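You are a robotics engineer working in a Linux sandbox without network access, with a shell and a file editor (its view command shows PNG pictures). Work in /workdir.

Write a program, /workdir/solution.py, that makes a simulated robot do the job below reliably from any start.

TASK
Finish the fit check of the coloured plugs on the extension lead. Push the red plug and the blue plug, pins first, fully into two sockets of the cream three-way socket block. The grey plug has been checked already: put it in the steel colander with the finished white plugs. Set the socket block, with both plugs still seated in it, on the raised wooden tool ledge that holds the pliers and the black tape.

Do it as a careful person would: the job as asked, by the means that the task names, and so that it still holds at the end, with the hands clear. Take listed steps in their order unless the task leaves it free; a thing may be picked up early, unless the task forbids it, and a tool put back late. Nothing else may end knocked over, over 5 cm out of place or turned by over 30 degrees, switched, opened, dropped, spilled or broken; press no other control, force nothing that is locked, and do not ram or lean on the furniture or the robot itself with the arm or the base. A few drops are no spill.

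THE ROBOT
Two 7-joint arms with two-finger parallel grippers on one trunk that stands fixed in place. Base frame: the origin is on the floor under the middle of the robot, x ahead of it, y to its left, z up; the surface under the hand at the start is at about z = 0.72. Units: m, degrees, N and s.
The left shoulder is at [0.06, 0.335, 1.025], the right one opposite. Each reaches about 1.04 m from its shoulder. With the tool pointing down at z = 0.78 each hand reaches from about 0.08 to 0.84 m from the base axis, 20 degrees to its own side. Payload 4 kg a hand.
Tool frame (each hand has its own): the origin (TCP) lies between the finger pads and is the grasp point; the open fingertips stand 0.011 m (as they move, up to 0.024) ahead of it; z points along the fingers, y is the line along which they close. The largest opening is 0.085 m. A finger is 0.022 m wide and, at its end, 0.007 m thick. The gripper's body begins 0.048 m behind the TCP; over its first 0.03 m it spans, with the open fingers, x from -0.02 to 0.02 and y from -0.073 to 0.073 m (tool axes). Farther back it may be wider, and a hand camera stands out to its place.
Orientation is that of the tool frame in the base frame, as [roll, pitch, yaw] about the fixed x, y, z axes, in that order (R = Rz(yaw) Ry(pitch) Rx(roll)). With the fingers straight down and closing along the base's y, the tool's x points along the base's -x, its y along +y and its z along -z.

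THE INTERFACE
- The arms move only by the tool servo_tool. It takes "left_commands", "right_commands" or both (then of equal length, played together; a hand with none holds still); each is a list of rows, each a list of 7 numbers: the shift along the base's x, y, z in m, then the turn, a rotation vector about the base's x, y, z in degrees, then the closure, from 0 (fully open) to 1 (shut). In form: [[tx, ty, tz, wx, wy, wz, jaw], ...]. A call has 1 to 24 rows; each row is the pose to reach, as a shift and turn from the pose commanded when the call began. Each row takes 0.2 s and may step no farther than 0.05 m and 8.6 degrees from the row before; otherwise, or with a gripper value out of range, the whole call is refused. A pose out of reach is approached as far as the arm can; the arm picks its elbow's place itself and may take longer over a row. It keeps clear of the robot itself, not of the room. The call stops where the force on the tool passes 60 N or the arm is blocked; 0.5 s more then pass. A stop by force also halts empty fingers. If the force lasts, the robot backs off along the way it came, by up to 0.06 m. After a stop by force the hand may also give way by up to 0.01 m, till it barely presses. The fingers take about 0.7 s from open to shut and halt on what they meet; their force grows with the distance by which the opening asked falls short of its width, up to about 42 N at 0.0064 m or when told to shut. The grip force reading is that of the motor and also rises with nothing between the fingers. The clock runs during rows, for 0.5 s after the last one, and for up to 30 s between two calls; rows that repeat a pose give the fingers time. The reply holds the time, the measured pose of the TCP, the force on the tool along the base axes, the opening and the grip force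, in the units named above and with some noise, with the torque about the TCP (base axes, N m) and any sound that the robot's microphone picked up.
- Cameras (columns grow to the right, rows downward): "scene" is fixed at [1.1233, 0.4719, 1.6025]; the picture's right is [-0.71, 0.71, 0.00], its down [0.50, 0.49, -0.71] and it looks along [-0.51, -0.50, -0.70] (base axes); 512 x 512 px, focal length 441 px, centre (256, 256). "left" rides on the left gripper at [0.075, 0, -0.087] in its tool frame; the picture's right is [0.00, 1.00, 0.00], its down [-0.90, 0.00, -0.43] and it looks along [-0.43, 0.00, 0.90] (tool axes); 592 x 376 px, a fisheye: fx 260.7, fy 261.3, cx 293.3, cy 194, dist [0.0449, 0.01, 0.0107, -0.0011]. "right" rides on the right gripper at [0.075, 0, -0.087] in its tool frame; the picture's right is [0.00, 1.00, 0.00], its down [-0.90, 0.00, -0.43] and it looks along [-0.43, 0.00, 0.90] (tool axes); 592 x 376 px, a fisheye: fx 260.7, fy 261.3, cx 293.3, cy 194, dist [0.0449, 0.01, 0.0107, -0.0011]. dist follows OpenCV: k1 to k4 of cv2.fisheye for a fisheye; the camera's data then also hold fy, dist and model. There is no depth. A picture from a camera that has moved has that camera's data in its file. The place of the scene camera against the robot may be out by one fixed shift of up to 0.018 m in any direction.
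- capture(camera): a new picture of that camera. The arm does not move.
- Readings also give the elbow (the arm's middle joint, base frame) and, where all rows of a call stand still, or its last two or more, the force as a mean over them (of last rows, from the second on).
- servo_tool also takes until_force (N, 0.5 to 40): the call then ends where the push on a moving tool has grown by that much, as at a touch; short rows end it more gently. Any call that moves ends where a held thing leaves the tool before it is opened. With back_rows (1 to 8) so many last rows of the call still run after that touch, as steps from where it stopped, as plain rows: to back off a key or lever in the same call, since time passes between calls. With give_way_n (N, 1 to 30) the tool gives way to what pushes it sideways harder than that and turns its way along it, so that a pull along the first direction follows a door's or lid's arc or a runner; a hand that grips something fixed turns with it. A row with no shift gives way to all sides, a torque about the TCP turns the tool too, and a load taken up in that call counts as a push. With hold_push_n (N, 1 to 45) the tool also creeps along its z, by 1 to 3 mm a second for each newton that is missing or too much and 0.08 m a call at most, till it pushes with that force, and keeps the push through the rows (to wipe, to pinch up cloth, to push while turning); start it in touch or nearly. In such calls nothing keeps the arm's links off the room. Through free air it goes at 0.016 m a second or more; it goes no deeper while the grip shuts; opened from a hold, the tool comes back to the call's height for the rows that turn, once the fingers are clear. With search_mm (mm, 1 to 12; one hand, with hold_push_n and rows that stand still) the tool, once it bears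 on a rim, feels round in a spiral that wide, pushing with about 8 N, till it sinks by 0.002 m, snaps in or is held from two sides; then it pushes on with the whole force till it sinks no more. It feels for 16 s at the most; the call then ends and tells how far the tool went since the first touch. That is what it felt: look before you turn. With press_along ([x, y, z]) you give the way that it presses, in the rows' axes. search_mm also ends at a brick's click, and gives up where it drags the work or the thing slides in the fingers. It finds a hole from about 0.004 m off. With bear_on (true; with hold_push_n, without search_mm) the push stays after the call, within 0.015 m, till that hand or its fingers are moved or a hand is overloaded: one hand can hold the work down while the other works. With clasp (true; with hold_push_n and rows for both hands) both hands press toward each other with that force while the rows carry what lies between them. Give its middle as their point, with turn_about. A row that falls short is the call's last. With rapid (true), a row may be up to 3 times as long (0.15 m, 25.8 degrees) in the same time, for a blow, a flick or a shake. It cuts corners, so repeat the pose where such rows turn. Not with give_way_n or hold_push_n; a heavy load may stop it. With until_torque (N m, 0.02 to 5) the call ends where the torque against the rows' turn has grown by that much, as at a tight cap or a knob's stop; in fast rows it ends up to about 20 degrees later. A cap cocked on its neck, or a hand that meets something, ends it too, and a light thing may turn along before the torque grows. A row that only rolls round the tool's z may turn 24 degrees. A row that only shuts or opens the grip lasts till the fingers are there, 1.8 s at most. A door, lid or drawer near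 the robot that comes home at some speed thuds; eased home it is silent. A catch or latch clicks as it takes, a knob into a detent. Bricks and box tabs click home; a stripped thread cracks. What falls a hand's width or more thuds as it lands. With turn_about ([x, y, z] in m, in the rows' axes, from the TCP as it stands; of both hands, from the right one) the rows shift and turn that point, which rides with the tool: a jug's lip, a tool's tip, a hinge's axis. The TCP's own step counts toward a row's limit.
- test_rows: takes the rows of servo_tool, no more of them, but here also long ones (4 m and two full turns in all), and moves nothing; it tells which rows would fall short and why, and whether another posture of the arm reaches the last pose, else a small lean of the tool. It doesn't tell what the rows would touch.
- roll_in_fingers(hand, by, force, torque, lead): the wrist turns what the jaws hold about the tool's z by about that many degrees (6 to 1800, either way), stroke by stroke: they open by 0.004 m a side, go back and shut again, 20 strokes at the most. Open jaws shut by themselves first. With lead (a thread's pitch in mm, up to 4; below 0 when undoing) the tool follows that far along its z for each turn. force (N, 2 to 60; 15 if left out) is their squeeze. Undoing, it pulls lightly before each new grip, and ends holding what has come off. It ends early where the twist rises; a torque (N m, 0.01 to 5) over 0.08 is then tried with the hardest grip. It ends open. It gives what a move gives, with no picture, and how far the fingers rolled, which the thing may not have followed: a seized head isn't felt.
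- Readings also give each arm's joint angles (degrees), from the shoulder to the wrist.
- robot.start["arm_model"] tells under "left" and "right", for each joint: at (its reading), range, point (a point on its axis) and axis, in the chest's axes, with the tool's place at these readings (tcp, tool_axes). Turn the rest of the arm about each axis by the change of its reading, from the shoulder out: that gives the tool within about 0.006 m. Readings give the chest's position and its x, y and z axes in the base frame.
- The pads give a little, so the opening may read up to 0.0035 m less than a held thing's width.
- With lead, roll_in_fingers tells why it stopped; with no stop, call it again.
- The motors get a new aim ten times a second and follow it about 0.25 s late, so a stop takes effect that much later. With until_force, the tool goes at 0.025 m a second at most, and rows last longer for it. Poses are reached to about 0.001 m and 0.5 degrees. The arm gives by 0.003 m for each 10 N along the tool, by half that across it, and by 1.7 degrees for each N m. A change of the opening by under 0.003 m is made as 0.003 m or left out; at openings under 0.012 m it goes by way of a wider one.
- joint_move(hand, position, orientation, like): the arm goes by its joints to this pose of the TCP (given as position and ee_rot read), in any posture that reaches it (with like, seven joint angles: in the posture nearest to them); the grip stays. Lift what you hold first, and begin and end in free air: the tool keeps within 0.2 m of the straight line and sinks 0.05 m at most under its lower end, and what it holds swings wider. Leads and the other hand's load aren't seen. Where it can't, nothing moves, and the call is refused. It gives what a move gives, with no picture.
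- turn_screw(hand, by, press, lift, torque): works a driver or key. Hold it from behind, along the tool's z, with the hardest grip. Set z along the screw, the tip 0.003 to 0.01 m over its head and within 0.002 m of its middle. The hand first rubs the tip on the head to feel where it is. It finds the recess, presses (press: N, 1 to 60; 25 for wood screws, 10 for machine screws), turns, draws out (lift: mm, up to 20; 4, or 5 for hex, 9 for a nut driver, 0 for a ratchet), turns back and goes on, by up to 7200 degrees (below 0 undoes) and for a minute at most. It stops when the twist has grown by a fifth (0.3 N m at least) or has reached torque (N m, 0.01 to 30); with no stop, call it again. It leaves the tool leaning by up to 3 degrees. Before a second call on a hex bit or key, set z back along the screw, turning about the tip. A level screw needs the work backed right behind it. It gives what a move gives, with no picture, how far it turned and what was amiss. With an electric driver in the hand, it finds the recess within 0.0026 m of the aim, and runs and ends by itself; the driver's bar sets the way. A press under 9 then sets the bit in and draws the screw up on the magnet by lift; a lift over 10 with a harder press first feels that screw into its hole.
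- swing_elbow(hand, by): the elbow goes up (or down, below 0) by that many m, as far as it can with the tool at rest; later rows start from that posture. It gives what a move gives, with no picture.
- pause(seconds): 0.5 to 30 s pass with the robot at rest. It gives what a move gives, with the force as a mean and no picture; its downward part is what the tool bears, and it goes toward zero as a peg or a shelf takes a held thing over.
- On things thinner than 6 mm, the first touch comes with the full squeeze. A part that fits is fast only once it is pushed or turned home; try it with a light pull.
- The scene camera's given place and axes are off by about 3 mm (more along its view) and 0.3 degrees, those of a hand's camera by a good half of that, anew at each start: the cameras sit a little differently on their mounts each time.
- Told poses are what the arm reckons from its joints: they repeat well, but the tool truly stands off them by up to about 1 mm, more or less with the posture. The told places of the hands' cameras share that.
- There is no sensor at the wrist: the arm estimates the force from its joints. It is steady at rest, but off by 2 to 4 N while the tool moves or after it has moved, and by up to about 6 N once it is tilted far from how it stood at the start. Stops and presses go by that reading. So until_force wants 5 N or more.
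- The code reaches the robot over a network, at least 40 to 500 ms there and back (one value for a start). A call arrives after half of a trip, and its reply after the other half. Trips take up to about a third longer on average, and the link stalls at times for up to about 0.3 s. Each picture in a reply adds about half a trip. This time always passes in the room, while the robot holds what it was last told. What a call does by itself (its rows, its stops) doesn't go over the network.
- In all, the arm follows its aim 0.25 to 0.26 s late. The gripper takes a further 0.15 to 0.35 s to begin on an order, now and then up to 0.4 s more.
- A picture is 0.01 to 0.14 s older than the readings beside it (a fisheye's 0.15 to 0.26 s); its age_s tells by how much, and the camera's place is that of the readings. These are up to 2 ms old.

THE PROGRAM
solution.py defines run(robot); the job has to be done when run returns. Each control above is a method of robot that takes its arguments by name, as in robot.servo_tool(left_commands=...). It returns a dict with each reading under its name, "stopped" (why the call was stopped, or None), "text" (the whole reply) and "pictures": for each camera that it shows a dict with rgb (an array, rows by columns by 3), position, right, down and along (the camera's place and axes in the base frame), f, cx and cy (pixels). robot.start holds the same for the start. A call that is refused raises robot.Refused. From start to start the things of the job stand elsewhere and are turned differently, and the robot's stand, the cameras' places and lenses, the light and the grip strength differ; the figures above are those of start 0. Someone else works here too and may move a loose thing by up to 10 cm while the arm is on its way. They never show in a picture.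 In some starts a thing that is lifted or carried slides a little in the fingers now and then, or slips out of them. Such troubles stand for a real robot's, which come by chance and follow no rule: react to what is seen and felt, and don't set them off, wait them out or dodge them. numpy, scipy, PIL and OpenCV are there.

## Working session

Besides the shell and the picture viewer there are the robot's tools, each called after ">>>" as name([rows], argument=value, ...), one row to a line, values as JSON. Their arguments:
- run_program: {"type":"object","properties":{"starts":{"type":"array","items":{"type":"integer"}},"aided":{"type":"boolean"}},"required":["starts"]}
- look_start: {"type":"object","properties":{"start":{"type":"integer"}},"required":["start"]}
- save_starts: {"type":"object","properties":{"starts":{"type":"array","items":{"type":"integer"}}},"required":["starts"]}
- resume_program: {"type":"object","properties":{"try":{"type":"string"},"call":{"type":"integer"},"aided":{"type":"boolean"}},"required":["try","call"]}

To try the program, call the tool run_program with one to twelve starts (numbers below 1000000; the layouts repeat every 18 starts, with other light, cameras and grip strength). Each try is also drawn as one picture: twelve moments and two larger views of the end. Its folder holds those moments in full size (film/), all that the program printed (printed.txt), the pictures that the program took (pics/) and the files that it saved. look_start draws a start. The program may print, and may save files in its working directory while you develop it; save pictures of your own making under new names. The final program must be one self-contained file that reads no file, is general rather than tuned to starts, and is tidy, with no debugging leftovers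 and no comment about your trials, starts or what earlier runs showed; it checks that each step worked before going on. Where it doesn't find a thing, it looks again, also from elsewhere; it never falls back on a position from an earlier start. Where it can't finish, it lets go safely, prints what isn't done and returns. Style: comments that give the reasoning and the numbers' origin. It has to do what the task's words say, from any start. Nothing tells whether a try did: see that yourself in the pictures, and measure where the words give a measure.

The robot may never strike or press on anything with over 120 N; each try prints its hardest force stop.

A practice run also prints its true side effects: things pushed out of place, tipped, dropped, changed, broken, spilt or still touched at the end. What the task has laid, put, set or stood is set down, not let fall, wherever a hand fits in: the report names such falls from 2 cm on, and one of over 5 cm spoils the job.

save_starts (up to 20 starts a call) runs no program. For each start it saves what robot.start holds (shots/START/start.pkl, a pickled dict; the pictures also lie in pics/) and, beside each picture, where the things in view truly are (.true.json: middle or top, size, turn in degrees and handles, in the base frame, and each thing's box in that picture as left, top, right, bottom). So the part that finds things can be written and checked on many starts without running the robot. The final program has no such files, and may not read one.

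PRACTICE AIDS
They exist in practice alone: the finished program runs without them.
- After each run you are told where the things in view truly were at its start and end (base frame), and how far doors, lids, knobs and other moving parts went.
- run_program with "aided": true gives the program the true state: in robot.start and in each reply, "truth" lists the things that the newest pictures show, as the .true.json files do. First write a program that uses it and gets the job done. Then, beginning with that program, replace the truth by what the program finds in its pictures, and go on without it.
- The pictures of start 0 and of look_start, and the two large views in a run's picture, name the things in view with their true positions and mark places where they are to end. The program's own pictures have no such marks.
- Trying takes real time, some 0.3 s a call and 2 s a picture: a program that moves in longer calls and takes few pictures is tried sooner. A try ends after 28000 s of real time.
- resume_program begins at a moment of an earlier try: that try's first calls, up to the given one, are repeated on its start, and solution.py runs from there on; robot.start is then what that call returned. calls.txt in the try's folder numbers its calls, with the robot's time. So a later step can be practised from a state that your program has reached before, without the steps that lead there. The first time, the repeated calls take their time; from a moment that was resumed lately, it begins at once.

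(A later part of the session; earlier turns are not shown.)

>>> run_program(starts=[36,38,44,46,47,48,51,52], aided=true)

```text
start 36: the program ran to its end; ended at 488 s after 281 calls; force stops 0; side effects: none; picture: runs/011_start36/film.png
truly, at the start (base frame, m): red plug middle [0.55, 0.025, 0.727], turned -90.0 degrees; three-way socket block middle [0.614, -0.169, 0.73], turned 22.0 degrees; blue plug middle [0.55, -0.075, 0.727], turned -90.0 degrees; grey plug middle [0.6, -0.3, 0.727], turned -90.0 degrees; steel colander middle [0.825, -0.194, 0.763], turned -117.0 degrees; tool ledge top [0.65, 0.275, 0.805], turned -90.0 degrees; green plug middle [0.58, -0.45, 0.727], turned -90.0 degrees; pliers handle middle [0.647, 0.244, 0.81], turned to 0.0 degrees (shut 0.0, open 36.0); steel pliers middle [0.652, 0.232, 0.809], turned -90.0 degrees; black screwdriver middle [0.666, 0.32, 0.814], turned 95.0 degrees; insulating tape roll middle [0.714, 0.271, 0.814], turned -70.0 degrees; extension cord middle [0.635, -0.029, 0.727]; white plug middle [0.772, -0.171, 0.74], turned 161.0 degrees; glass cup middle [0.766, 0.239, 0.839], turned -90.0 degrees; white plug middle [0.797, -0.25, 0.737], turned 85.0 degrees; white plug middle [0.778, -0.209, 0.733], turned -151.0 degrees
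truly, at the end (base frame, m): red plug middle [0.607, -0.207, 0.751], turned -163.0 degrees; three-way socket block middle [0.599, -0.18, 0.73], turned 17.0 degrees; blue plug middle [0.592, -0.153, 0.752], turned -163.0 degrees; grey plug middle [0.81, -0.194, 0.741], turned -95.0 degrees; steel colander middle [0.825, -0.194, 0.763], turned -117.0 degrees; tool ledge top [0.65, 0.275, 0.805], turned -90.0 degrees; pliers handle middle [0.647, 0.244, 0.81], turned to 0.0 degrees (shut 0.0, open 36.0); steel pliers middle [0.652, 0.232, 0.809], turned -90.0 degrees; black screwdriver middle [0.666, 0.32, 0.814], turned 95.0 degrees; insulating tape roll middle [0.714, 0.271, 0.814], turned -70.0 degrees; glass cup middle [0.766, 0.239, 0.839], turned -90.0 degrees; green plug middle [0.58, -0.45, 0.727], turned -90.0 degrees; stripped cord end middle [0.72, 0.083, 0.727], turned 48.0 degrees; white plug middle [0.772, -0.171, 0.74], turned 161.0 degrees; white plug middle [0.797, -0.25, 0.737], turned 85.0 degrees; white plug middle [0.778, -0.209, 0.732], turned -151.0 degrees
truly, parts that move: pliers handle turns from 0 (shut) to 36 (open) degrees: 0 at the start, 0 to 0 on the way, 0 at the end; right box flap turns from 0 (shut) to 212 (open) degrees: 212 at the start, 212 to 212 on the way, 212 at the end; left box flap turns from 0 (shut) to 204 (open) degrees: 204 at the start, 204 to 204 on the way, 204 at the end
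trying to set the socket block on the ledge: the fingers closed to 0.040 m, which is not the socket block
trying to set the socket block on the ledge: the fingers closed to 0.040 m, which is not the socket block
trying to set the socket block on the ledge: the fingers closed to 0.040 m, which is not the socket block
trying to set the socket block on the ledge: the fingers closed to 0.040 m, which is not the socket block
trying to set the socket block on the ledge: the fingers closed to 0.040 m, which is not the socket block
trying to set the socket block on the ledge: the fingers closed to 0.040 m, which is not the socket block
not done: set the socket block on the ledge

start 38: the program ran to its end; ended at 559 s after 334 calls; force stops 0; side effects: none; picture: runs/011_start38/film.png
truly, at the start (base frame, m): red plug middle [0.55, 0.075, 0.727], turned -90.0 degrees; three-way socket block middle [0.594, 0.026, 0.73], turned -92.0 degrees; blue plug middle [0.55, -0.025, 0.727], turned -90.0 degrees; grey plug middle [0.6, -0.25, 0.727], turned -90.0 degrees; steel colander middle [0.825, -0.144, 0.763], turned -117.0 degrees; tool ledge top [0.65, 0.325, 0.805], turned -90.0 degrees; pliers handle middle [0.647, 0.294, 0.81], turned to 0.0 degrees (shut 0.0, open 36.0); steel pliers middle [0.652, 0.282, 0.809], turned -90.0 degrees; black screwdriver middle [0.666, 0.37, 0.814], turned 95.0 degrees; insulating tape roll middle [0.714, 0.321, 0.814], turned -70.0 degrees; glass cup middle [0.766, 0.289, 0.839], turned -90.0 degrees; green plug middle [0.58, -0.4, 0.727], turned -90.0 degrees; extension cord middle [0.538, 0.096, 0.698]; plug cover middle [0.733, 0.12, 0.731], turned 48.0 degrees; white plug middle [0.772, -0.121, 0.74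], turned 161.0 degrees; lead plug middle [0.733, 0.12, 0.724], turned 48.0 degrees
truly, at the end (base frame, m): red plug middle [0.632, 0.032, 0.751], turned -88.0 degrees; three-way socket block middle [0.604, 0.031, 0.73], turned -88.0 degrees; blue plug middle [0.576, 0.029, 0.751], turned 92.0 degrees; grey plug middle [0.809, -0.142, 0.741], turned -97.0 degrees; steel colander middle [0.825, -0.144, 0.763], turned -117.0 degrees; tool ledge top [0.65, 0.325, 0.805], turned -90.0 degrees; pliers handle middle [0.647, 0.294, 0.81], turned to 0.0 degrees (shut 0.0, open 36.0); steel pliers middle [0.652, 0.282, 0.809], turned -90.0 degrees; black screwdriver middle [0.666, 0.37, 0.814], turned 95.0 degrees; insulating tape roll middle [0.714, 0.321, 0.814], turned -70.0 degrees; green plug middle [0.58, -0.4, 0.727], turned -90.0 degrees; glass cup middle [0.766, 0.289, 0.839], turned -90.0 degrees; stripped cord end middle [0.597, 0.079, 0.727], turned 71.0 degrees; plug cover middle [0.615, 0.073, 0.731], turned 71.0 degrees; lead plug middle [0.615, 0.073, 0.724], turned 71.0 degrees; brass pin middle [0.638, 0.074, 0.726], turned 71.0 degrees
truly, parts that move: pliers handle turns from 0 (shut) to 36 (open) degrees: 0 at the start, 0 to 0 on the way, 0 at the end; right box flap turns from 0 (shut) to 212 (open) degrees: 212 at the start, 212 to 212 on the way, 212 at the end; left box flap turns from 0 (shut) to 204 (open) degrees: 204 at the start, 204 to 204 on the way, 204 at the end
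trying to seat the blue plug: the pins of the blue plug do not enter the socket
trying to set the socket block on the ledge: a finger came down on something beside the socket block
trying to set the socket block on the ledge: a finger came down on something beside the socket block
trying to set the socket block on the ledge: a finger came down on something beside the socket block
trying to set the socket block on the ledge: a finger came down on something beside the socket block
trying to set the socket block on the ledge: a finger came down on something beside the socket block
trying to set the socket block on the ledge: a finger came down on something beside the socket block
not done: set the socket block on the ledge

start 44: the program ran to its end; ended at 486 s after 297 calls; force stops 0; side effects: none; picture: runs/011_start44/film.png
truly, at the start (base frame, m): red plug middle [0.55, 0.025, 0.727], turned -90.0 degrees; three-way socket block middle [0.603, -0.152, 0.73], turned 149.0 degrees; blue plug middle [0.55, -0.075, 0.727], turned -90.0 degrees; grey plug middle [0.6, -0.3, 0.727], turned -90.0 degrees; steel colander middle [0.825, -0.194, 0.763], turned -117.0 degrees; tool ledge top [0.65, 0.275, 0.805], turned -90.0 degrees; pliers handle middle [0.647, 0.244, 0.81], turned to 0.0 degrees (shut 0.0, open 36.0); steel pliers middle [0.652, 0.232, 0.809], turned -90.0 degrees; black screwdriver middle [0.666, 0.32, 0.814], turned 95.0 degrees; insulating tape roll middle [0.714, 0.271, 0.814], turned -70.0 degrees; extension cord middle [0.519, 0.104, 0.672]; glass cup middle [0.766, 0.239, 0.839], turned -90.0 degrees
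truly, at the end (base frame, m): red plug middle [0.592, -0.177, 0.751], turned 150.0 degrees; three-way socket block middle [0.605, -0.153, 0.73], turned 150.0 degrees; blue plug middle [0.62, -0.129, 0.751], turned 151.0 degrees; grey plug middle [0.81, -0.196, 0.744], turned -95.0 degrees; steel colander middle [0.825, -0.194, 0.763], turned -117.0 degrees; tool ledge top [0.65, 0.275, 0.805], turned -90.0 degrees; pliers handle middle [0.647, 0.244, 0.81], turned to 0.0 degrees (shut 0.0, open 36.0); steel pliers middle [0.652, 0.232, 0.809], turned -90.0 degrees; black screwdriver middle [0.666, 0.32, 0.814], turned 95.0 degrees; insulating tape roll middle [0.714, 0.271, 0.814], turned -70.0 degrees; glass cup middle [0.766, 0.239, 0.839], turned -90.0 degrees; green plug middle [0.58, -0.45, 0.727], turned -90.0 degrees; extension cord middle [0.519, 0.104, 0.672]; stripped cord end middle [0.72, 0.083, 0.727], turned 48.0 degrees; white plug middle [0.772, -0.171, 0.74], turned 161.0 degrees; white plug middle [0.797, -0.25, 0.737], turned 85.0 degrees
truly, parts that move: pliers handle turns from 0 (shut) to 36 (open) degrees: 0 at the start, 0 to 0 on the way, 0 at the end; left box flap turns from 0 (shut) to 204 (open) degrees: 204 at the start, 204 to 204 on the way, 204 at the end; right box flap turns from 0 (shut) to 212 (open) degrees: 212 at the start, 212 to 212 on the way, 212 at the end
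trying to set the socket block on the ledge: cannot get a steady look at the socket block
trying to set the socket block on the ledge: cannot get a steady look at the socket block
trying to set the socket block on the ledge: cannot get a steady look at the socket block
trying to set the socket block on the ledge: cannot get a steady look at the socket block
trying to set the socket block on the ledge: cannot get a steady look at the socket block
trying to set the socket block on the ledge: cannot get a steady look at the socket block
not done: set the socket block on the ledge

start 46: the program ran to its end; ended at 223 s after 133 calls; force stops 0; side effects: none; picture: runs/011_start46/film.png
truly, at the start (base frame, m): red plug middle [0.55, 0.075, 0.727], turned -90.0 degrees; three-way socket block middle [0.626, 0.013, 0.73], turned -180.0 degrees; blue plug middle [0.55, -0.025, 0.727], turned -90.0 degrees; grey plug middle [0.6, -0.25, 0.727], turned -90.0 degrees; steel colander middle [0.825, -0.144, 0.763], turned -117.0 degrees; tool ledge top [0.65, 0.325, 0.805], turned -90.0 degrees; pliers handle middle [0.647, 0.294, 0.81], turned to 0.0 degrees (shut 0.0, open 36.0); steel pliers middle [0.652, 0.282, 0.809], turned -90.0 degrees; extension cord middle [0.524, 0.183, 0.672]; insulating tape roll middle [0.714, 0.321, 0.814], turned -70.0 degrees; black screwdriver middle [0.666, 0.37, 0.814], turned 95.0 degrees; glass cup middle [0.766, 0.289, 0.839], turned -90.0 degrees; green plug middle [0.58, -0.4, 0.727], turned -90.0 degrees
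truly, at the end (base frame, m): red plug middle [0.561, 0.294, 0.836], turned 1.0 degrees; three-way socket block middle [0.56, 0.322, 0.815], turned 1.0 degrees; blue plug middle [0.559, 0.35, 0.836], turned 1.0 degrees; grey plug middle [0.808, -0.145, 0.744], turned -97.0 degrees; steel colander middle [0.825, -0.144, 0.763], turned -117.0 degrees; tool ledge top [0.65, 0.325, 0.805], turned -90.0 degrees; pliers handle middle [0.647, 0.294, 0.81], turned to 0.0 degrees (shut 0.0, open 36.0); steel pliers middle [0.652, 0.282, 0.809], turned -90.0 degrees; black screwdriver middle [0.666, 0.37, 0.814], turned 95.0 degrees; insulating tape roll middle [0.714, 0.321, 0.814], turned -70.0 degrees; green plug middle [0.58, -0.4, 0.727], turned -90.0 degrees; glass cup middle [0.766, 0.289, 0.839], turned -90.0 degrees; extension cord middle [0.513, 0.191, 0.683]; stripped cord end middle [0.719, 0.132, 0.727], turned 50.0 degrees; plug cover middle [0.733, 0.121, 0.731], turned 50.0 degrees; orange tester screwdriver middle [0.71, -0.434, 0.726], turned 0.0 degrees
truly, parts that move: pliers handle turns from 0 (shut) to 36 (open) degrees: 0 at the start, 0 to 0 on the way, 0 at the end; left box flap turns from 0 (shut) to 204 (open) degrees: 204 at the start, 204 to 204 on the way, 204 at the end; right box flap turns from 0 (shut) to 212 (open) degrees: 212 at the start, 212 to 212 on the way, 212 at the end
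all done

start 47: the program ran to its end; ended at 237 s after 148 calls; force stops 0; side effects: none; picture: runs/011_start47/film.png
truly, at the start (base frame, m): red plug middle [0.55, 0.075, 0.727], turned -90.0 degrees; three-way socket block middle [0.496, -0.104, 0.73], turned 51.0 degrees; blue plug middle [0.55, -0.025, 0.727], turned -90.0 degrees; grey plug middle [0.6, -0.25, 0.727], turned -90.0 degrees; steel colander middle [0.825, -0.144, 0.763], turned -117.0 degrees; tool ledge top [0.65, 0.325, 0.805], turned -90.0 degrees; green plug middle [0.58, -0.4, 0.727], turned -90.0 degrees; pliers handle middle [0.647, 0.294, 0.81], turned to 0.0 degrees (shut 0.0, open 36.0); steel pliers middle [0.652, 0.282, 0.809], turned -90.0 degrees; extension cord middle [0.518, 0.1, 0.689]; black screwdriver middle [0.666, 0.37, 0.814], turned 95.0 degrees; insulating tape roll middle [0.714, 0.321, 0.814], turned -70.0 degrees; glass cup middle [0.766, 0.289, 0.839], turned -90.0 degrees; orange tester screwdriver middle [0.71, -0.434, 0.726], turned 0.0 degrees; white plug middle [0.772, -0.121, 0.74], turned 161.0 degrees
truly, at the end (base frame, m): red plug middle [0.519, -0.121, 0.751], turned -129.0 degrees; three-way socket block middle [0.497, -0.104, 0.73], turned 51.0 degrees; blue plug middle [0.475, -0.086, 0.751], turned -129.0 degrees; grey plug middle [0.809, -0.146, 0.744], turned -96.0 degrees; steel colander middle [0.825, -0.144, 0.763], turned -117.0 degrees; tool ledge top [0.65, 0.325, 0.805], turned -90.0 degrees; pliers handle middle [0.647, 0.294, 0.81], turned to 0.0 degrees (shut 0.0, open 36.0); steel pliers middle [0.652, 0.282, 0.809], turned -90.0 degrees; black screwdriver middle [0.666, 0.37, 0.814], turned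 95.0 degrees; insulating tape roll middle [0.714, 0.321, 0.814], turned -70.0 degrees; green plug middle [0.58, -0.4, 0.727], turned -90.0 degrees; glass cup middle [0.766, 0.289, 0.839], turned -90.0 degrees; extension cord middle [0.519, 0.1, 0.689]; stripped cord end middle [0.72, 0.133, 0.727], turned 48.0 degrees; plug cover middle [0.733, 0.12, 0.731], turned 48.0 degrees; orange tester screwdriver middle [0.71, -0.434, 0.726], turned 0.0 degrees
truly, parts that move: pliers handle turns from 0 (shut) to 36 (open) degrees: 0 at the start, 0 to 0 on the way, 0 at the end; left box flap turns from 0 (shut) to 204 (open) degrees: 204 at the start, 204 to 204 on the way, 204 at the end
trying to set the socket block on the ledge: the socket block is no longer where it was
trying to set the socket block on the ledge: the socket block is no longer where it was
trying to set the socket block on the ledge: the socket block is no longer where it was
trying to set the socket block on the ledge: the socket block is no longer where it was
trying to set the socket block on the ledge: the socket block is no longer where it was
trying to set the socket block on the ledge: the socket block is no longer where it was
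not done: set the socket block on the ledge

start 48: the program ran to its end; ended at 253 s after 138 calls; force stops 0; side effects: none; picture: runs/011_start48/film.png
truly, at the start (base frame, m): red plug middle [0.5, 0.075, 0.727], turned -90.0 degrees; three-way socket block middle [0.469, -0.117, 0.73], turned 127.0 degrees; blue plug middle [0.5, -0.025, 0.727], turned -90.0 degrees; grey plug middle [0.55, -0.25, 0.727], turned -90.0 degrees; steel colander middle [0.775, -0.144, 0.763], turned -117.0 degrees; tool ledge top [0.6, 0.325, 0.805], turned -90.0 degrees; pliers handle middle [0.597, 0.294, 0.81], turned to 0.0 degrees (shut 0.0, open 36.0); steel pliers middle [0.602, 0.282, 0.809], turned -90.0 degrees; insulating tape roll middle [0.664, 0.321, 0.814], turned -70.0 degrees; black screwdriver middle [0.616, 0.37, 0.814], turned 95.0 degrees; glass cup middle [0.716, 0.289, 0.839], turned -90.0 degrees; green plug middle [0.53, -0.4, 0.727], turned -90.0 degrees; plug cover middle [0.683, 0.12, 0.731], turned 48.0 degrees; extension cord middle [0.465, 0.137, 0.674]; lead plug middle [0.683, 0.12, 0.724], turned 48.0 degrees; white plug middle [0.737, 0.12, 0.761], turned 172.0 degrees
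truly, at the end (base frame, m): red plug middle [0.508, 0.359, 0.836], turned 1.0 degrees; three-way socket block middle [0.509, 0.33, 0.815], turned 1.0 degrees; blue plug middle [0.509, 0.302, 0.836], turned 1.0 degrees; grey plug middle [0.761, -0.144, 0.743], turned -97.0 degrees; steel colander middle [0.775, -0.144, 0.763], turned -117.0 degrees; tool ledge top [0.6, 0.325, 0.805], turned -90.0 degrees; pliers handle middle [0.597, 0.294, 0.81], turned to 0.0 degrees (shut 0.0, open 36.0); steel pliers middle [0.602, 0.282, 0.809], turned -90.0 degrees; insulating tape roll middle [0.664, 0.321, 0.814], turned -70.0 degrees; black screwdriver middle [0.616, 0.37, 0.814], turned 95.0 degrees; glass cup middle [0.716, 0.289, 0.839], turned -90.0 degrees; green plug middle [0.53, -0.4, 0.727], turned -90.0 degrees; extension cord middle [0.465, 0.167, 0.686]; plug cover middle [0.683, 0.12, 0.731], turned 48.0 degrees; orange tester screwdriver middle [0.66, -0.434, 0.726], turned 0.0 degrees; lead plug middle [0.683, 0.12, 0.724], turned 48.0 degrees
truly, parts that move: pliers handle turns from 0 (shut) to 36 (open) degrees: 0 at the start, 0 to 0 on the way, 0 at the end; right box flap turns from 0 (shut) to 212 (open) degrees: 212 at the start, 212 to 212 on the way, 212 at the end; left box flap turns from 0 (shut) to 204 (open) degrees: 204 at the start, 204 to 204 on the way, 204 at the end
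all done

start 51: the program ran to its end; ended at 369 s after 252 calls; force stops 0; side effects: none; picture: runs/011_start51/film.png
truly, at the start (base frame, m): red plug middle [0.5, 0.075, 0.727], turned -90.0 degrees; three-way socket block middle [0.463, -0.11, 0.73], turned -178.0 degrees; blue plug middle [0.5, -0.025, 0.727], turned -90.0 degrees; grey plug middle [0.55, -0.25, 0.727], turned -90.0 degrees; steel colander middle [0.775, -0.144, 0.763], turned -117.0 degrees; tool ledge top [0.6, 0.325, 0.805], turned -90.0 degrees; steel pliers middle [0.602, 0.282, 0.809], turned -90.0 degrees; pliers handle middle [0.597, 0.294, 0.81], turned to 0.0 degrees (shut 0.0, open 36.0); insulating tape roll middle [0.664, 0.321, 0.814], turned -70.0 degrees; glass cup middle [0.716, 0.289, 0.839], turned -90.0 degrees; black screwdriver middle [0.616, 0.37, 0.814], turned 95.0 degrees; plug cover middle [0.683, 0.12, 0.731], turned 48.0 degrees; white plug middle [0.737, 0.12, 0.761], turned 172.0 degrees; lead plug middle [0.683, 0.12, 0.724], turned 48.0 degrees; green plug middle [0.53, -0.4, 0.727], turned -90.0 degrees; extension cord middle [0.464, 0.123, 0.678]
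truly, at the end (base frame, m): red plug middle [0.466, -0.134, 0.751], turned -176.0 degrees; three-way socket block middle [0.464, -0.106, 0.73], turned -176.0 degrees; blue plug middle [0.462, -0.078, 0.751], turned -175.0 degrees; grey plug middle [0.55, -0.25, 0.727], turned -90.0 degrees; steel colander middle [0.775, -0.144, 0.763], turned -117.0 degrees; tool ledge top [0.6, 0.325, 0.805], turned -90.0 degrees; pliers handle middle [0.597, 0.294, 0.81], turned to 0.0 degrees (shut 0.0, open 36.0); steel pliers middle [0.602, 0.282, 0.809], turned -90.0 degrees; insulating tape roll middle [0.664, 0.321, 0.814], turned -70.0 degrees; black screwdriver middle [0.616, 0.37, 0.814], turned 95.0 degrees; glass cup middle [0.716, 0.289, 0.839], turned -90.0 degrees; green plug middle [0.53, -0.4, 0.727], turned -90.0 degrees; extension cord middle [0.464, 0.122, 0.678]; plug cover middle [0.683, 0.12, 0.731], turned 48.0 degrees; orange tester screwdriver middle [0.66, -0.434, 0.726], turned 0.0 degrees; lead plug middle [0.683, 0.12, 0.724], turned 48.0 degrees
truly, parts that move: pliers handle turns from 0 (shut) to 36 (open) degrees: 0 at the start, 0 to 0 on the way, 0 at the end; right box flap turns from 0 (shut) to 212 (open) degrees: 212 at the start, 212 to 212 on the way, 212 at the end
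trying to seat the blue plug: cannot get a steady look at the socket block
trying to seat the blue plug: cannot get a steady look at the socket block
trying to seat the blue plug: cannot get a steady look at the socket block
trying to seat the blue plug: cannot get a steady look at the socket block
trying to seat the blue plug: cannot get a steady look at the socket block
trying to seat the blue plug: cannot get a steady look at the socket block
not done: seat the blue plug; put the grey plug in the colander; set the socket block on the ledge

start 52: the program ran to its end; ended at 220 s after 127 calls; force stops 0; side effects: none; picture: runs/011_start52/film.png
truly, at the start (base frame, m): red plug middle [0.45, -0.025, 0.727], turned -90.0 degrees; three-way socket block middle [0.429, -0.209, 0.73], turned 34.0 degrees; blue plug middle [0.45, -0.125, 0.727], turned -90.0 degrees; grey plug middle [0.5, -0.35, 0.727], turned -90.0 degrees; steel colander middle [0.725, -0.244, 0.763], turned -117.0 degrees; tool ledge top [0.55, 0.225, 0.805], turned -90.0 degrees; pliers handle middle [0.547, 0.194, 0.81], turned to 0.0 degrees (shut 0.0, open 36.0); steel pliers middle [0.552, 0.182, 0.809], turned -90.0 degrees; extension cord middle [0.422, -0.007, 0.692]; white plug middle [0.672, -0.221, 0.74], turned 161.0 degrees; green plug middle [0.48, -0.5, 0.727], turned -90.0 degrees; white plug middle [0.678, -0.259, 0.733], turned -151.0 degrees; white plug middle [0.697, -0.3, 0.737], turned 85.0 degrees; insulating tape roll middle [0.614, 0.221, 0.814], turned -70.0 degrees; black screwdriver middle [0.566, 0.27, 0.814], turned 95.0 degrees; glass cup middle [0.666, 0.189, 0.839], turned -90.0 degrees
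truly, at the end (base frame, m): red plug middle [0.445, -0.232, 0.751], turned -146.0 degrees; three-way socket block middle [0.429, -0.21, 0.73], turned 34.0 degrees; blue plug middle [0.414, -0.186, 0.751], turned -146.0 degrees; grey plug middle [0.712, -0.247, 0.742], turned -93.0 degrees; steel colander middle [0.725, -0.244, 0.763], turned -117.0 degrees; tool ledge top [0.55, 0.225, 0.805], turned -90.0 degrees; pliers handle middle [0.547, 0.194, 0.81], turned to 0.0 degrees (shut 0.0, open 36.0); black screwdriver middle [0.566, 0.27, 0.814], turned 95.0 degrees; steel pliers middle [0.552, 0.182, 0.809], turned -90.0 degrees; insulating tape roll middle [0.614, 0.221, 0.814], turned -70.0 degrees; glass cup middle [0.666, 0.189, 0.839], turned -90.0 degrees; white plug middle [0.672, -0.221, 0.74], turned 161.0 degrees; white plug middle [0.697, -0.3, 0.737], turned 85.0 degrees; white plug middle [0.678, -0.259, 0.732], turned -151.0 degrees; green plug middle [0.48, -0.5, 0.727], turned -90.0 degrees; white plug middle [0.715, -0.193, 0.734], turned 137.0 degrees
truly, parts that move: pliers handle turns from 0 (shut) to 36 (open) degrees: 0 at the start, 0 to 0 on the way, 0 at the end; left box flap turns from 0 (shut) to 204 (open) degrees: 204 at the start, 204 to 204 on the way, 204 at the end; right box flap turns from 0 (shut) to 212 (open) degrees: 212 at the start, 212 to 212 on the way, 212 at the end; back box flap turns from 0 (shut) to 100 (open) degrees: 100 at the start, 100 to 100 on the way, 100 at the end
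trying to set the socket block on the ledge: the socket block is no longer where it was
trying to set the socket block on the ledge: the socket block is no longer where it was
trying to set the socket block on the ledge: the socket block is no longer where it was
trying to set the socket block on the ledge: the socket block is no longer where it was
trying to set the socket block on the ledge: the socket block is no longer where it was
trying to set the socket block on the ledge: the socket block is no longer where it was
not done: set the socket block on the ledge
```

```bash
cd /workdir && ls && ls runs | tail -20 && wc -l src/*.py && cat build.sh && cat src/a_head.py
```

```text
build.sh
dev
layouts.txt
pics
runs
shots
solution.py
src
src_v0
start0
006_start3
007_start1
008_start18
008_start20
008_start24
008_start26
008_start28
008_start29
008_start30
008_start33
009_start39
010_start39
011_start36
011_start38
011_start44
011_start46
011_start47
011_start48
011_start51
011_start52
  138 src/a_head.py
  323 src/b_vision.py
  163 src/c_motion.py
  503 src/d_job.py
   47 src/z_dev.py
 1174 total
#!/bin/sh
cd /workdir
if [ "$1" = final ]; then cat src/a_head.py src/b_vision.py src/c_motion.py src/d_job.py > solution.py
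else cat src/a_head.py src/b_vision.py src/c_motion.py src/d_job.py src/z_dev.py $2 > solution.py; fi
python3 -c "import ast;ast.parse(open('solution.py').read())" && wc -l solution.py
"""Fit check of two plugs on an extension lead.

The plugs lie flat but have to go in pins down, and the desk is too far out for
one hand to turn them so. The left hand therefore lifts a plug by its sides and
passes it to the right one, which takes it from the tail and pushes it straight
down. The right hand then lays the grey plug in the colander, and the left one
sets the block on the ledge.

Everything is found with the hand cameras, heights are confirmed by touch, and
each thing is looked at again just before it is gripped, as it may have been
moved. Lengths are in m, angles in degrees, forces in N, all in the base frame.
"""
from collections import Counter
from dataclasses import dataclass, replace
from functools import partial

import cv2
import numpy as np
from scipy.spatial.transform import Rotation

UP = np.array([0.0, 0.0, 1.0])
DESK = 0.72                        # from the task

# Sizes of the things, measured in close-ups from the hand cameras and in the grip.
PLUG_THICK, PLUG_WIDE = 0.015, 0.0285
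PLUG_FRONT, PLUG_TAIL = 0.010, -0.027     # along the pins, from the middle of the wide part
PIN_LONG, PIN_RADIUS, PIN_OFFSET = 0.0173, 0.002, 0.0095
BLOCK_LONG, BLOCK_WIDE, BLOCK_HIGH = 0.089, 0.037, 0.021
SOCKET_PITCH = 0.028               # each socket's two holes lie across the block
SEATED_HIGH = BLOCK_HIGH + PLUG_FRONT - PLUG_TAIL
LEAD_THICK = 0.005
COLANDER_RADIUS, COLANDER_HIGH = 0.106, 0.085
LEDGE_WIDE, LEDGE_HIGH = 0.228, 0.085

# The outer sockets leave room for the fingers. The block's x points to the red plug's.
SOCKETS = {"red": SOCKET_PITCH, "blue": -SOCKET_PITCH}

# Outlines seen from above, anticlockwise, in each thing's own axes. Of the ledge only
# the front part is used, and its place is the middle of its front edge.
_side = [(PLUG_FRONT, 0.014), (-0.0105, 0.0137), (-0.018, 0.009), (PLUG_TAIL, 0.0095)]
_ring = np.radians(np.arange(0, 360, 10))
PLUG_OUTLINE = np.array(_side + [(x, -y) for x, y in _side[::-1]] + _side[:1])
BLOCK_OUTLINE = np.multiply([(1, 1), (-1, 1), (-1, -1), (1, -1), (1, 1)],
                            [BLOCK_LONG / 2, BLOCK_WIDE / 2])
LEDGE_FRONT = np.multiply([(1, 1), (0, 1), (0, -1), (1, -1)], [0.11, LEDGE_WIDE / 2])
COLANDER_OUTLINE = COLANDER_RADIUS * np.c_[np.cos(_ring), np.sin(_ring)]
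HOLES = np.array([(i * SOCKET_PITCH, j * PIN_OFFSET) for i in (-1, 0, 1) for j in (-1, 1)])
SCREWS = np.array([(-SOCKET_PITCH / 2, 0.0), (SOCKET_PITCH / 2, 0.0)])

# Colours are (log R/G, log B/G, mean log brightness), which the exposure only shifts.
# The desk mat serves as the grey card: pictures are shifted till it has this colour.
MAT_COLOUR = np.array([0.24, -0.10, 4.4])


class Trouble(Exception):
    """A step did not work out; the message says what was seen or felt."""


# --------------------------------------------------------------------------- geometry

def heading(angle):
    """Level unit vector(s) at this angle from the base's x."""
    a = np.radians(angle)
    return np.stack([np.cos(a), np.sin(a), np.zeros_like(a)], -1)


def bearing(vector):
    return float(np.degrees(np.arctan2(vector[1], vector[0])))


def apart(a, b):
    """The level distance between points."""
    return np.linalg.norm((np.asarray(a) - b)[..., :2], axis=-1)


def at_height(point, z):
    return np.array([point[0], point[1], z])


def wrap(angle, near=0.0, period=360.0):
    """The equivalent of an angle that lies closest to `near`."""
    return (angle - near + period / 2) % period - period / 2 + near


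def ramp(value, low, high):
    return np.clip((value - low) / (high - low), 0, 1)


def lattice(*axes):
    """All combinations of the given values, as one flat array for each axis."""
    return [values.ravel() for values in np.meshgrid(*axes, indexing="ij")]


@dataclass
class Place:
    """Where a thing stands: the point under its middle, and the way its own x points."""
    point: np.ndarray
    angle: float = 0.0
    score: float = 0.0

    def at(self, along=0.0, across=0.0, height=0.0):
        along, across, height = (np.asarray(v, float)[..., None] for v in (along, across, height))
        return (self.point + along * heading(self.angle) + across * heading(self.angle + 90)
                + height * UP)

    def gap(self, points, long, wide):
        """How far the points keep from a rectangle of this size at this place."""
        offset = points - self.point
        return np.maximum(np.abs(offset @ heading(self.angle)) - long / 2,
                          np.abs(offset @ heading(self.angle + 90)) - wide / 2).min()

    def rated(self, rate):
        return float(rate(lambda *where: self.at(*where)[None])[0])

    def near(self, other, distance, angle):
        return (apart(self.point, other.point) < distance
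                and abs(wrap(self.angle - other.angle)) < angle)


@dataclass
class Grid:
    """A level raster on which pictures are laid out as seen from straight above."""
    low: tuple
    high: tuple
    cell: float

    def points(self, z):
        xs, ys = (np.arange(a, b, self.cell) for a, b in zip(self.low, self.high))
        return np.stack(np.broadcast_arrays(xs[:, None], ys[None, :], z), -1)

    @staticmethod
    def around(point, reach, cell):
        return Grid(point[:2] - reach, point[:2] + reach, cell)


WORKSPACE = Grid((0.3, -0.6), (0.85, 0.35), 0.003)      # what the hands reach of the desk
```

```bash
cd /workdir && cat src/b_vision.py
```

```text
# --------------------------------------------------------------------------- seeing

class View:
    """One hand camera picture, and how much each of its pixels looks like each material."""

    def __init__(self, picture, mat=None):
        """`mat` is the colour that the mat had in this camera's last picture, if any."""
        self.origin = np.float32(picture["position"])
        self.axes = np.float32([picture[k] for k in ("right", "down", "along")])
        self.focal = np.float32([picture["f"], picture["fy"]])
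        self.centre = np.float32([picture["cx"], picture["cy"]])
        self.dist = np.float32([*picture["dist"][::-1], 1.0])
        # The offset of 6 grey levels keeps grain in dark parts from passing as colour.
        logs = np.log(cv2.GaussianBlur(picture["rgb"].astype(np.float32), (0, 0), 0.6) + 6)
        self.colour = np.dstack([logs[..., 0] - logs[..., 1], logs[..., 2] - logs[..., 1],
                                 logs.mean(2)])
        # The hand's own fingers come into the picture about 25 rows under its centre.
        self.clear = np.ones(logs.shape[:2], np.float32)
        self.clear[int(self.centre[1]) + 25:] = 0
        # A camera's colour cast is steady; only its exposure follows what it sees.
        if mat is None:
            self.mat = self.mat_colour(MAT_COLOUR, (0.16, 0.10, 0.06))
        else:
            self.mat = np.append(mat[:2], self.mat_colour(mat, (0.05,))[2])
        self.colour += np.float32(MAT_COLOUR - self.mat)

    def pixels(self, points):
        """OpenCV's fisheye model."""
        seen = (np.float32(points) - self.origin) @ self.axes.T
        radius = np.hypot(seen[..., 0], seen[..., 1]) + 1e-9
        angle = np.arctan2(radius, seen[..., 2])
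        spread = angle * np.polyval(self.dist, angle ** 2)
        return self.centre + self.focal * seen[..., :2] * (spread / radius)[..., None]

    def sample(self, image, points):
        """The image's values at an array of points in the room; 0 outside the picture."""
        points = np.asarray(points)
        where = self.pixels(points.reshape(-1, points.shape[-2], 3)).astype(np.float32)
        values = cv2.remap(image, where[..., 0], where[..., 1], cv2.INTER_LINEAR)
        return values.reshape(points.shape[:-1] + image.shape[2:])

    def mat_colour(self, expected, spreads):
        """The commonest colour on the desk among those near the mat's expected one."""
        points = Grid((0.4, -0.4), (0.8, 0.2), 0.004).points(DESK)
        blurred = cv2.GaussianBlur(self.colour, (0, 0), 1.5)
        colours = self.sample(blurred, points)[self.sample(self.clear, points) > 0.99]
        found = expected
        for spread in spreads:
            near = colours[(np.linalg.norm(colours[:, :2] - found[:2], axis=1) < spread)
                           & (np.abs(colours[:, 2] - found[2]) < 0.65)]
            if len(near) < 500:
                return expected
            found = np.median(near, axis=0)
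        return found

    def like(self, material):
        """0 to 1 for each pixel. The limits lie midway between the materials' colours."""
        red, blue, light = np.moveaxis(self.colour, 2, 0)
        light = light - MAT_COLOUR[2]

        def near(r, b, low, high):
            return 1 - ramp(np.hypot(red - r, blue - b), low, high)

        if material == "red":           # wood and the orange tester are short of blue too
            share = ramp(red + 0.8 * np.minimum(blue, 0), 0.4, 0.7)
        elif material == "blue":
            share = ramp(blue - red, 0.1, 0.45) * ramp(blue, 0.0, 0.2)
        elif material == "green":
            share = ramp(-red, 0.15, 0.35) * ramp(-blue, 0.0, 0.15)
        elif material == "grey":
            share = near(0.02, 0.02, 0.11, 0.2) * ramp(light, 0.15, 0.4)
        elif material == "cream":
            share = near(0.06, -0.12, 0.2, 0.3) * ramp(light, 0.25, 0.55)
        elif material == "steel":
            share = near(0.06, -0.08, 0.14, 0.24) * ramp(light, 0.0, 0.3)
        elif material == "brass":
            share = ramp(-blue, 0.2, 0.45) * (1 - ramp(red, 0.35, 0.5))
        elif material == "wood":        # the ledge's, which is yellower than the desk's
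            share = ramp(-blue, 0.25, 0.45) * ramp(-blue - red, -0.05, 0.1)
        else:
            share = near(*MAT_COLOUR[:2], 0.08, 0.16) * (1 - ramp(np.abs(light), 0.35, 0.6))
        return share.astype(np.float32)


def best_place(rate, start, shift, turn, steps=3, rounds=4):
    """Search ever finer grids of shifts and turns about `start` for the best rating.

    rate(spread) gives a rating for each candidate, where spread(along, across, height)
    turns points in the thing's axes into an array of candidates by points by 3.
    """
    best = start
    for _ in range(rounds):
        shifts = np.linspace(-shift, shift, 2 * steps + 1)
        turns = np.linspace(-turn, turn, 2 * max(2, int(turn / 10)) + 1) if turn else [0.0]
        dx, dy, angle = lattice(shifts, shifts, turns)
        angle = angle + best.angle
        middle = best.point + np.c_[dx, dy, 0 * dx]
        ahead, left = heading(angle), heading(angle + 90)

        def spread(along, across, height):
            return (middle[:, None] + along[:, None] * ahead[:, None]
                    + across[:, None] * left[:, None] + np.asarray(height)[..., None] * UP)

        ratings = rate(spread)
        i = int(np.argmax(ratings))
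        best = Place(middle[i], float(wrap(angle[i])), float(ratings[i]))
        shift, turn = 1.2 * shift / steps, min(turn / 2, 10)
    return best


def scan(view, rate):
    """The best of all places, 8 mm apart, within 0.3 m of the point under the camera."""
    return best_place(rate, Place(at_height(view.origin, DESK)), 0.3, 0, steps=38, rounds=1)


def best_of(places, least):
    return max((p for p in places if p.score > least), key=lambda p: p.score, default=None)


def outline_rating(view, mask, outline, high, gaps):
    """Rates a prism's place: its top is to lie on the mask, its surroundings off it.

    Side faces may be lit or shaded, so they count for neither: beyond an edge that
    faces the camera, the surroundings are taken at the prism's foot.
    """
    points, normals = [], []
    for a, b in zip(outline, outline[1:]):
        length = np.linalg.norm(b - a)
        count = max(1, round(length / (2 * gaps[-1])))
        points += [a + (b - a) * (k + 0.5) / count for k in range(count)]
        normals += [np.array([b[1] - a[1], a[0] - b[0]]) / length] * count
    points, normals = np.array(points), np.array(normals)
    inner = np.vstack([points - gap * normals for gap in gaps])
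    outer = np.vstack([points + gap * normals for gap in gaps])

    def rate(spread):
        top, around = spread(*inner.T, high), spread(*outer.T, high)
        facing = np.sum((around - top) * (view.origin - around), -1) > 0
        around[..., 2] -= high * facing
        return view.sample(mask, top).mean(1) - view.sample(mask, around).mean(1)

    return rate


def blobs(view, mask, grid, height, size, most):
    """Points on the desk under the strongest blobs of about this radius at this height."""
    points = grid.points(DESK + height)
    plan = view.sample(mask, points)
    strength = (cv2.GaussianBlur(plan, (0, 0), 0.6 * size / grid.cell)
                - cv2.GaussianBlur(plan, (0, 0), 1.6 * size / grid.cell))
    found = []
    while len(found) < most and strength.max() > 0.12:
        peak = points[np.unravel_index(np.argmax(strength), strength.shape)]
        found.append(at_height(peak, DESK))
        strength[apart(points, peak) < 1.5 * size] = 0
    return found


def find_plug(view, name, grid):
    """A plug of this colour that lies flat on the desk (its x along the pins), or None."""
    mask, brass = view.like(name), view.like("brass")
    body = outline_rating(view, mask, PLUG_OUTLINE, PLUG_THICK, (0.001, 0.0025))
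    along, across = lattice(PLUG_FRONT + np.array([0.006, 0.010, 0.014]), [-PIN_OFFSET, PIN_OFFSET])

    def pins(spread):
        on, between = (view.sample(brass, spread(along, across * k, PLUG_THICK / 2)).mean(1)
                       for k in (1.0, 0.2))
        return on - between

    found = []
    for point in blobs(view, mask, grid, PLUG_THICK, 0.015, 10 if name == "grey" else 3):
        place = best_place(lambda spread: body(spread) + 0.15 * pins(spread),
                           Place(point), 0.012, 180, steps=4, rounds=2)
        found.append(best_place(body, place, 0.002, 5, rounds=3))
    if name == "grey":      # steel tools and white plugs share its hue, so more is asked
        return best_of([p for p in found if 0.4 < whiteness(view, p) < 0.8], 0.62)
    return best_of(found, 0.45)


def whiteness(view, plug):
    """About 0.6 for the grey plug and 0.95 for a white one, which is lighter and less blue."""
    face = plug.at(*lattice([-0.008, 0, 0.006], [-0.008, 0.008], [PLUG_THICK]))
    _, blue, light = np.median(view.sample(view.colour, face), axis=0)
    return light - MAT_COLOUR[2] - 2.0 * blue


def darkness(view):
    """How much darker than its bright surroundings a small spot is, from 0 to 1."""
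    light = view.colour[..., 2]
    kernel = cv2.getStructuringElement(cv2.MORPH_ELLIPSE, (19, 19))
    closed = cv2.morphologyEx(light, cv2.MORPH_CLOSE, kernel)
    return ((1 - np.exp(light - closed)) * ramp(closed - MAT_COLOUR[2], 0.1, 0.4)).astype("f4")


def holes_rating(view, holes):
    """Rates a block's place: dark within each round hole, light just outside of it."""
    dark = darkness(view)
    ring = heading(np.arange(0, 360, 45.0))[:, :2]
    inner = np.vstack([hole + 0.0016 * ring for hole in holes])
    # A flat slot joins each hole on its inner side, so only the outer half is ringed.
    arc = heading(np.arange(-10, 191, 25.0))[:, :2]
    outer = np.vstack([hole + 0.0032 * arc * [1, np.sign(hole[1])] for hole in holes])
    return lambda spread: (view.sample(dark, spread(*inner.T, BLOCK_HIGH)).mean(1)
                           - view.sample(dark, spread(*outer.T, BLOCK_HIGH)).mean(1))


def standing_rating(view, name):
    """Rates a block's place by the colour seen where this plug stands if it is seated."""
    mask = view.like(name)
    inside = lattice(SOCKETS[name] + np.array([-0.005, 0.005]), [-0.007, 0.007],
                     np.linspace(BLOCK_HIGH + 0.004, SEATED_HIGH - 0.003, 4))
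    return lambda spread: view.sample(mask, spread(*inside)).mean(1)


def find_block(view, grid, seated):
    """The socket block with these plugs in it, or None. Empty, it may be either way round."""
    mask = view.like("cream")
    for name in seated:     # a seated plug hides the block and its surroundings alike
        mask = np.maximum(mask, 0.6 * view.like(name))
    body = outline_rating(view, mask, BLOCK_OUTLINE, BLOCK_HIGH, (0.002, 0.004))
    taken = [SOCKETS[name] for name in seated]
    holes = holes_rating(view, HOLES[~np.isin(HOLES[:, 0], taken)])
    plugs = [standing_rating(view, name) for name in seated]

    def shape(spread):
        return body(spread) + 0.3 * sum(rate(spread) for rate in plugs)

    found = []
    for point in blobs(view, mask, grid, BLOCK_HIGH, 0.022, 4):
        place = best_place(shape, Place(point), 0.028, 180 if seated else 90, steps=5, rounds=2)
        if place.score > 0.4:
            found.append(best_place(lambda spread: shape(spread) + holes(spread),
                                    place, 0.005, 6, steps=4))
    return best_of(found, 0.75)


def lead_on_top(view, block):
    """Where along the empty block its lead lies on it: dark parts that are no holes or screws."""
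    along, across = lattice(np.arange(-0.041, 0.0411, 0.001), np.arange(-0.015, 0.0151, 0.001))
    spots = np.c_[along, across]
    plain = np.all([apart(spots, centre) > radius for centres, radius
                    in ((HOLES, 0.006), (SCREWS, 0.004)) for centre in centres], axis=0)
    light = view.sample(view.colour[..., 2], block.at(along, across, BLOCK_HIGH))
    covered = plain & (light < np.median(light) - 0.45)
    return along[covered] if covered.sum() >= 12 else along[:0]


def lead_mark(view, block, end):
    """How dark the middle of this end face (+1 or -1) is against the rest of it."""
    across, heights = np.linspace(-0.013, 0.013, 27), np.linspace(0.005, 0.011, 4)
    face = block.at(end * BLOCK_LONG / 2, across[:, None], heights[None, :])
    profile = view.sample(view.colour[..., 2], face).mean(1)
    return np.percentile(profile, 80) - profile[np.abs(across) < 0.007].min()


def pin_to_hole(view, block, name, hand):
    """The level shift that takes a plug, standing on the block beside its socket, over it.

    The camera sees the nearer pin and the nearer holes side by side in one plane, so
    its own errors cancel. `hand` is the place of the TCP, its x toward the camera.
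    """
    row = np.sign(heading(hand.angle) @ heading(block.angle + 90)) * PIN_OFFSET
    holes = holes_rating(view, np.array([(SOCKETS[name], row), (0.0, row)]))
    block = best_place(holes, block, 0.005, 0, steps=10, rounds=3)

    # Only the pin is yellow; its edge is sharper in brightness. Its tip is a half sphere.
    edge = PIN_RADIUS * np.vstack([heading(np.linspace(-90, 90, 7))[:, :2], [(-1, 1), (-1, -1)]])

    def rate(spread):
        inside, outside = (view.sample(view.colour, spread(*(k * edge.T), PIN_RADIUS))
                           for k in (0.55, 1.45))
        step = outside - inside
        return (step[..., 1] + 0.5 * np.minimum(step[..., 2], 0.3)).mean(1)

    expected = Place(at_height(hand.at(PIN_OFFSET), DESK + BLOCK_HIGH), hand.angle)
    pin = best_place(rate, expected, 0.005, 0, steps=10, rounds=3)
    if block.score < 0.2 or pin.score < 0.15:
        return None
    return block.at(SOCKETS[name], row, BLOCK_HIGH) - pin.point


def find_colander(view):
    """The middle of the colander, or None. Its sharp rim tells it from glare on the desk."""
    steel, light = cv2.GaussianBlur(view.like("steel"), (0, 0), 1.5), view.colour[..., 2].copy()

    def rate(spread):
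        def rings(image, *radii):
            points = np.vstack([COLANDER_OUTLINE * radius for radius in radii])
            return view.sample(image, spread(*points.T, COLANDER_HIGH))

        rim = np.clip(rings(light, 0.98) - rings(light, 1.05), -0.5, 0.5)
        return rings(steel, 0.97, 0.85, 0.6).mean(1) - rings(steel, 1.06, 1.15).mean(1) + rim.mean(1)

    return best_of([best_place(rate, scan(view, rate), 0.01, 0)], 0.72)


def find_ledge(view):
    """The raised wooden ledge (its x away from the robot), or None."""
    wood = cv2.GaussianBlur(view.like("wood") * view.clear, (0, 0), 1.5)
    top = outline_rating(view, wood, LEDGE_FRONT, LEDGE_HIGH, (0.002, 0.005, 0.010))
    return best_of([best_place(top, scan(view, top), 0.01, 4)], 0.55)


def free_lane(view, ledge):
    """The middle and half the width of the widest bare strip across the ledge."""
    along = np.arange(0.025, 0.25, 0.002)       # the first 25 mm are its rounded edge
    across = np.arange(-LEDGE_WIDE / 2 + 0.015, BLOCK_LONG / 2 + 0.01, 0.002)
    points = ledge.at(along[:, None], across[None, :], LEDGE_HIGH)
    # Tools are grey or black; the dark lines of the grain are still short of blue.
    timber = np.float32(view.colour[..., 2] > 3) * ramp(-view.colour[..., 1], 0.25, 0.4)
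    taken = cv2.GaussianBlur(view.sample(timber * view.clear, points), (0, 0), 1.0).min(1) < 0.4
    taken[[0, -1]] = True
    room = np.abs(along[:, None] - along[taken]).min(1)
    return along[np.argmax(room)], room.max()


def room_on_mat(view):
    """For each point of the workspace, the radius of the bare mat round it."""
    bare = view.sample(view.like("mat") * view.clear, WORKSPACE.points(DESK))
    bare = cv2.GaussianBlur(bare, (0, 0), 2.0) > 0.45      # blurred so that the lead passes
    return WORKSPACE.cell * cv2.distanceTransform(bare.astype(np.uint8), cv2.DIST_L2, 5)
```

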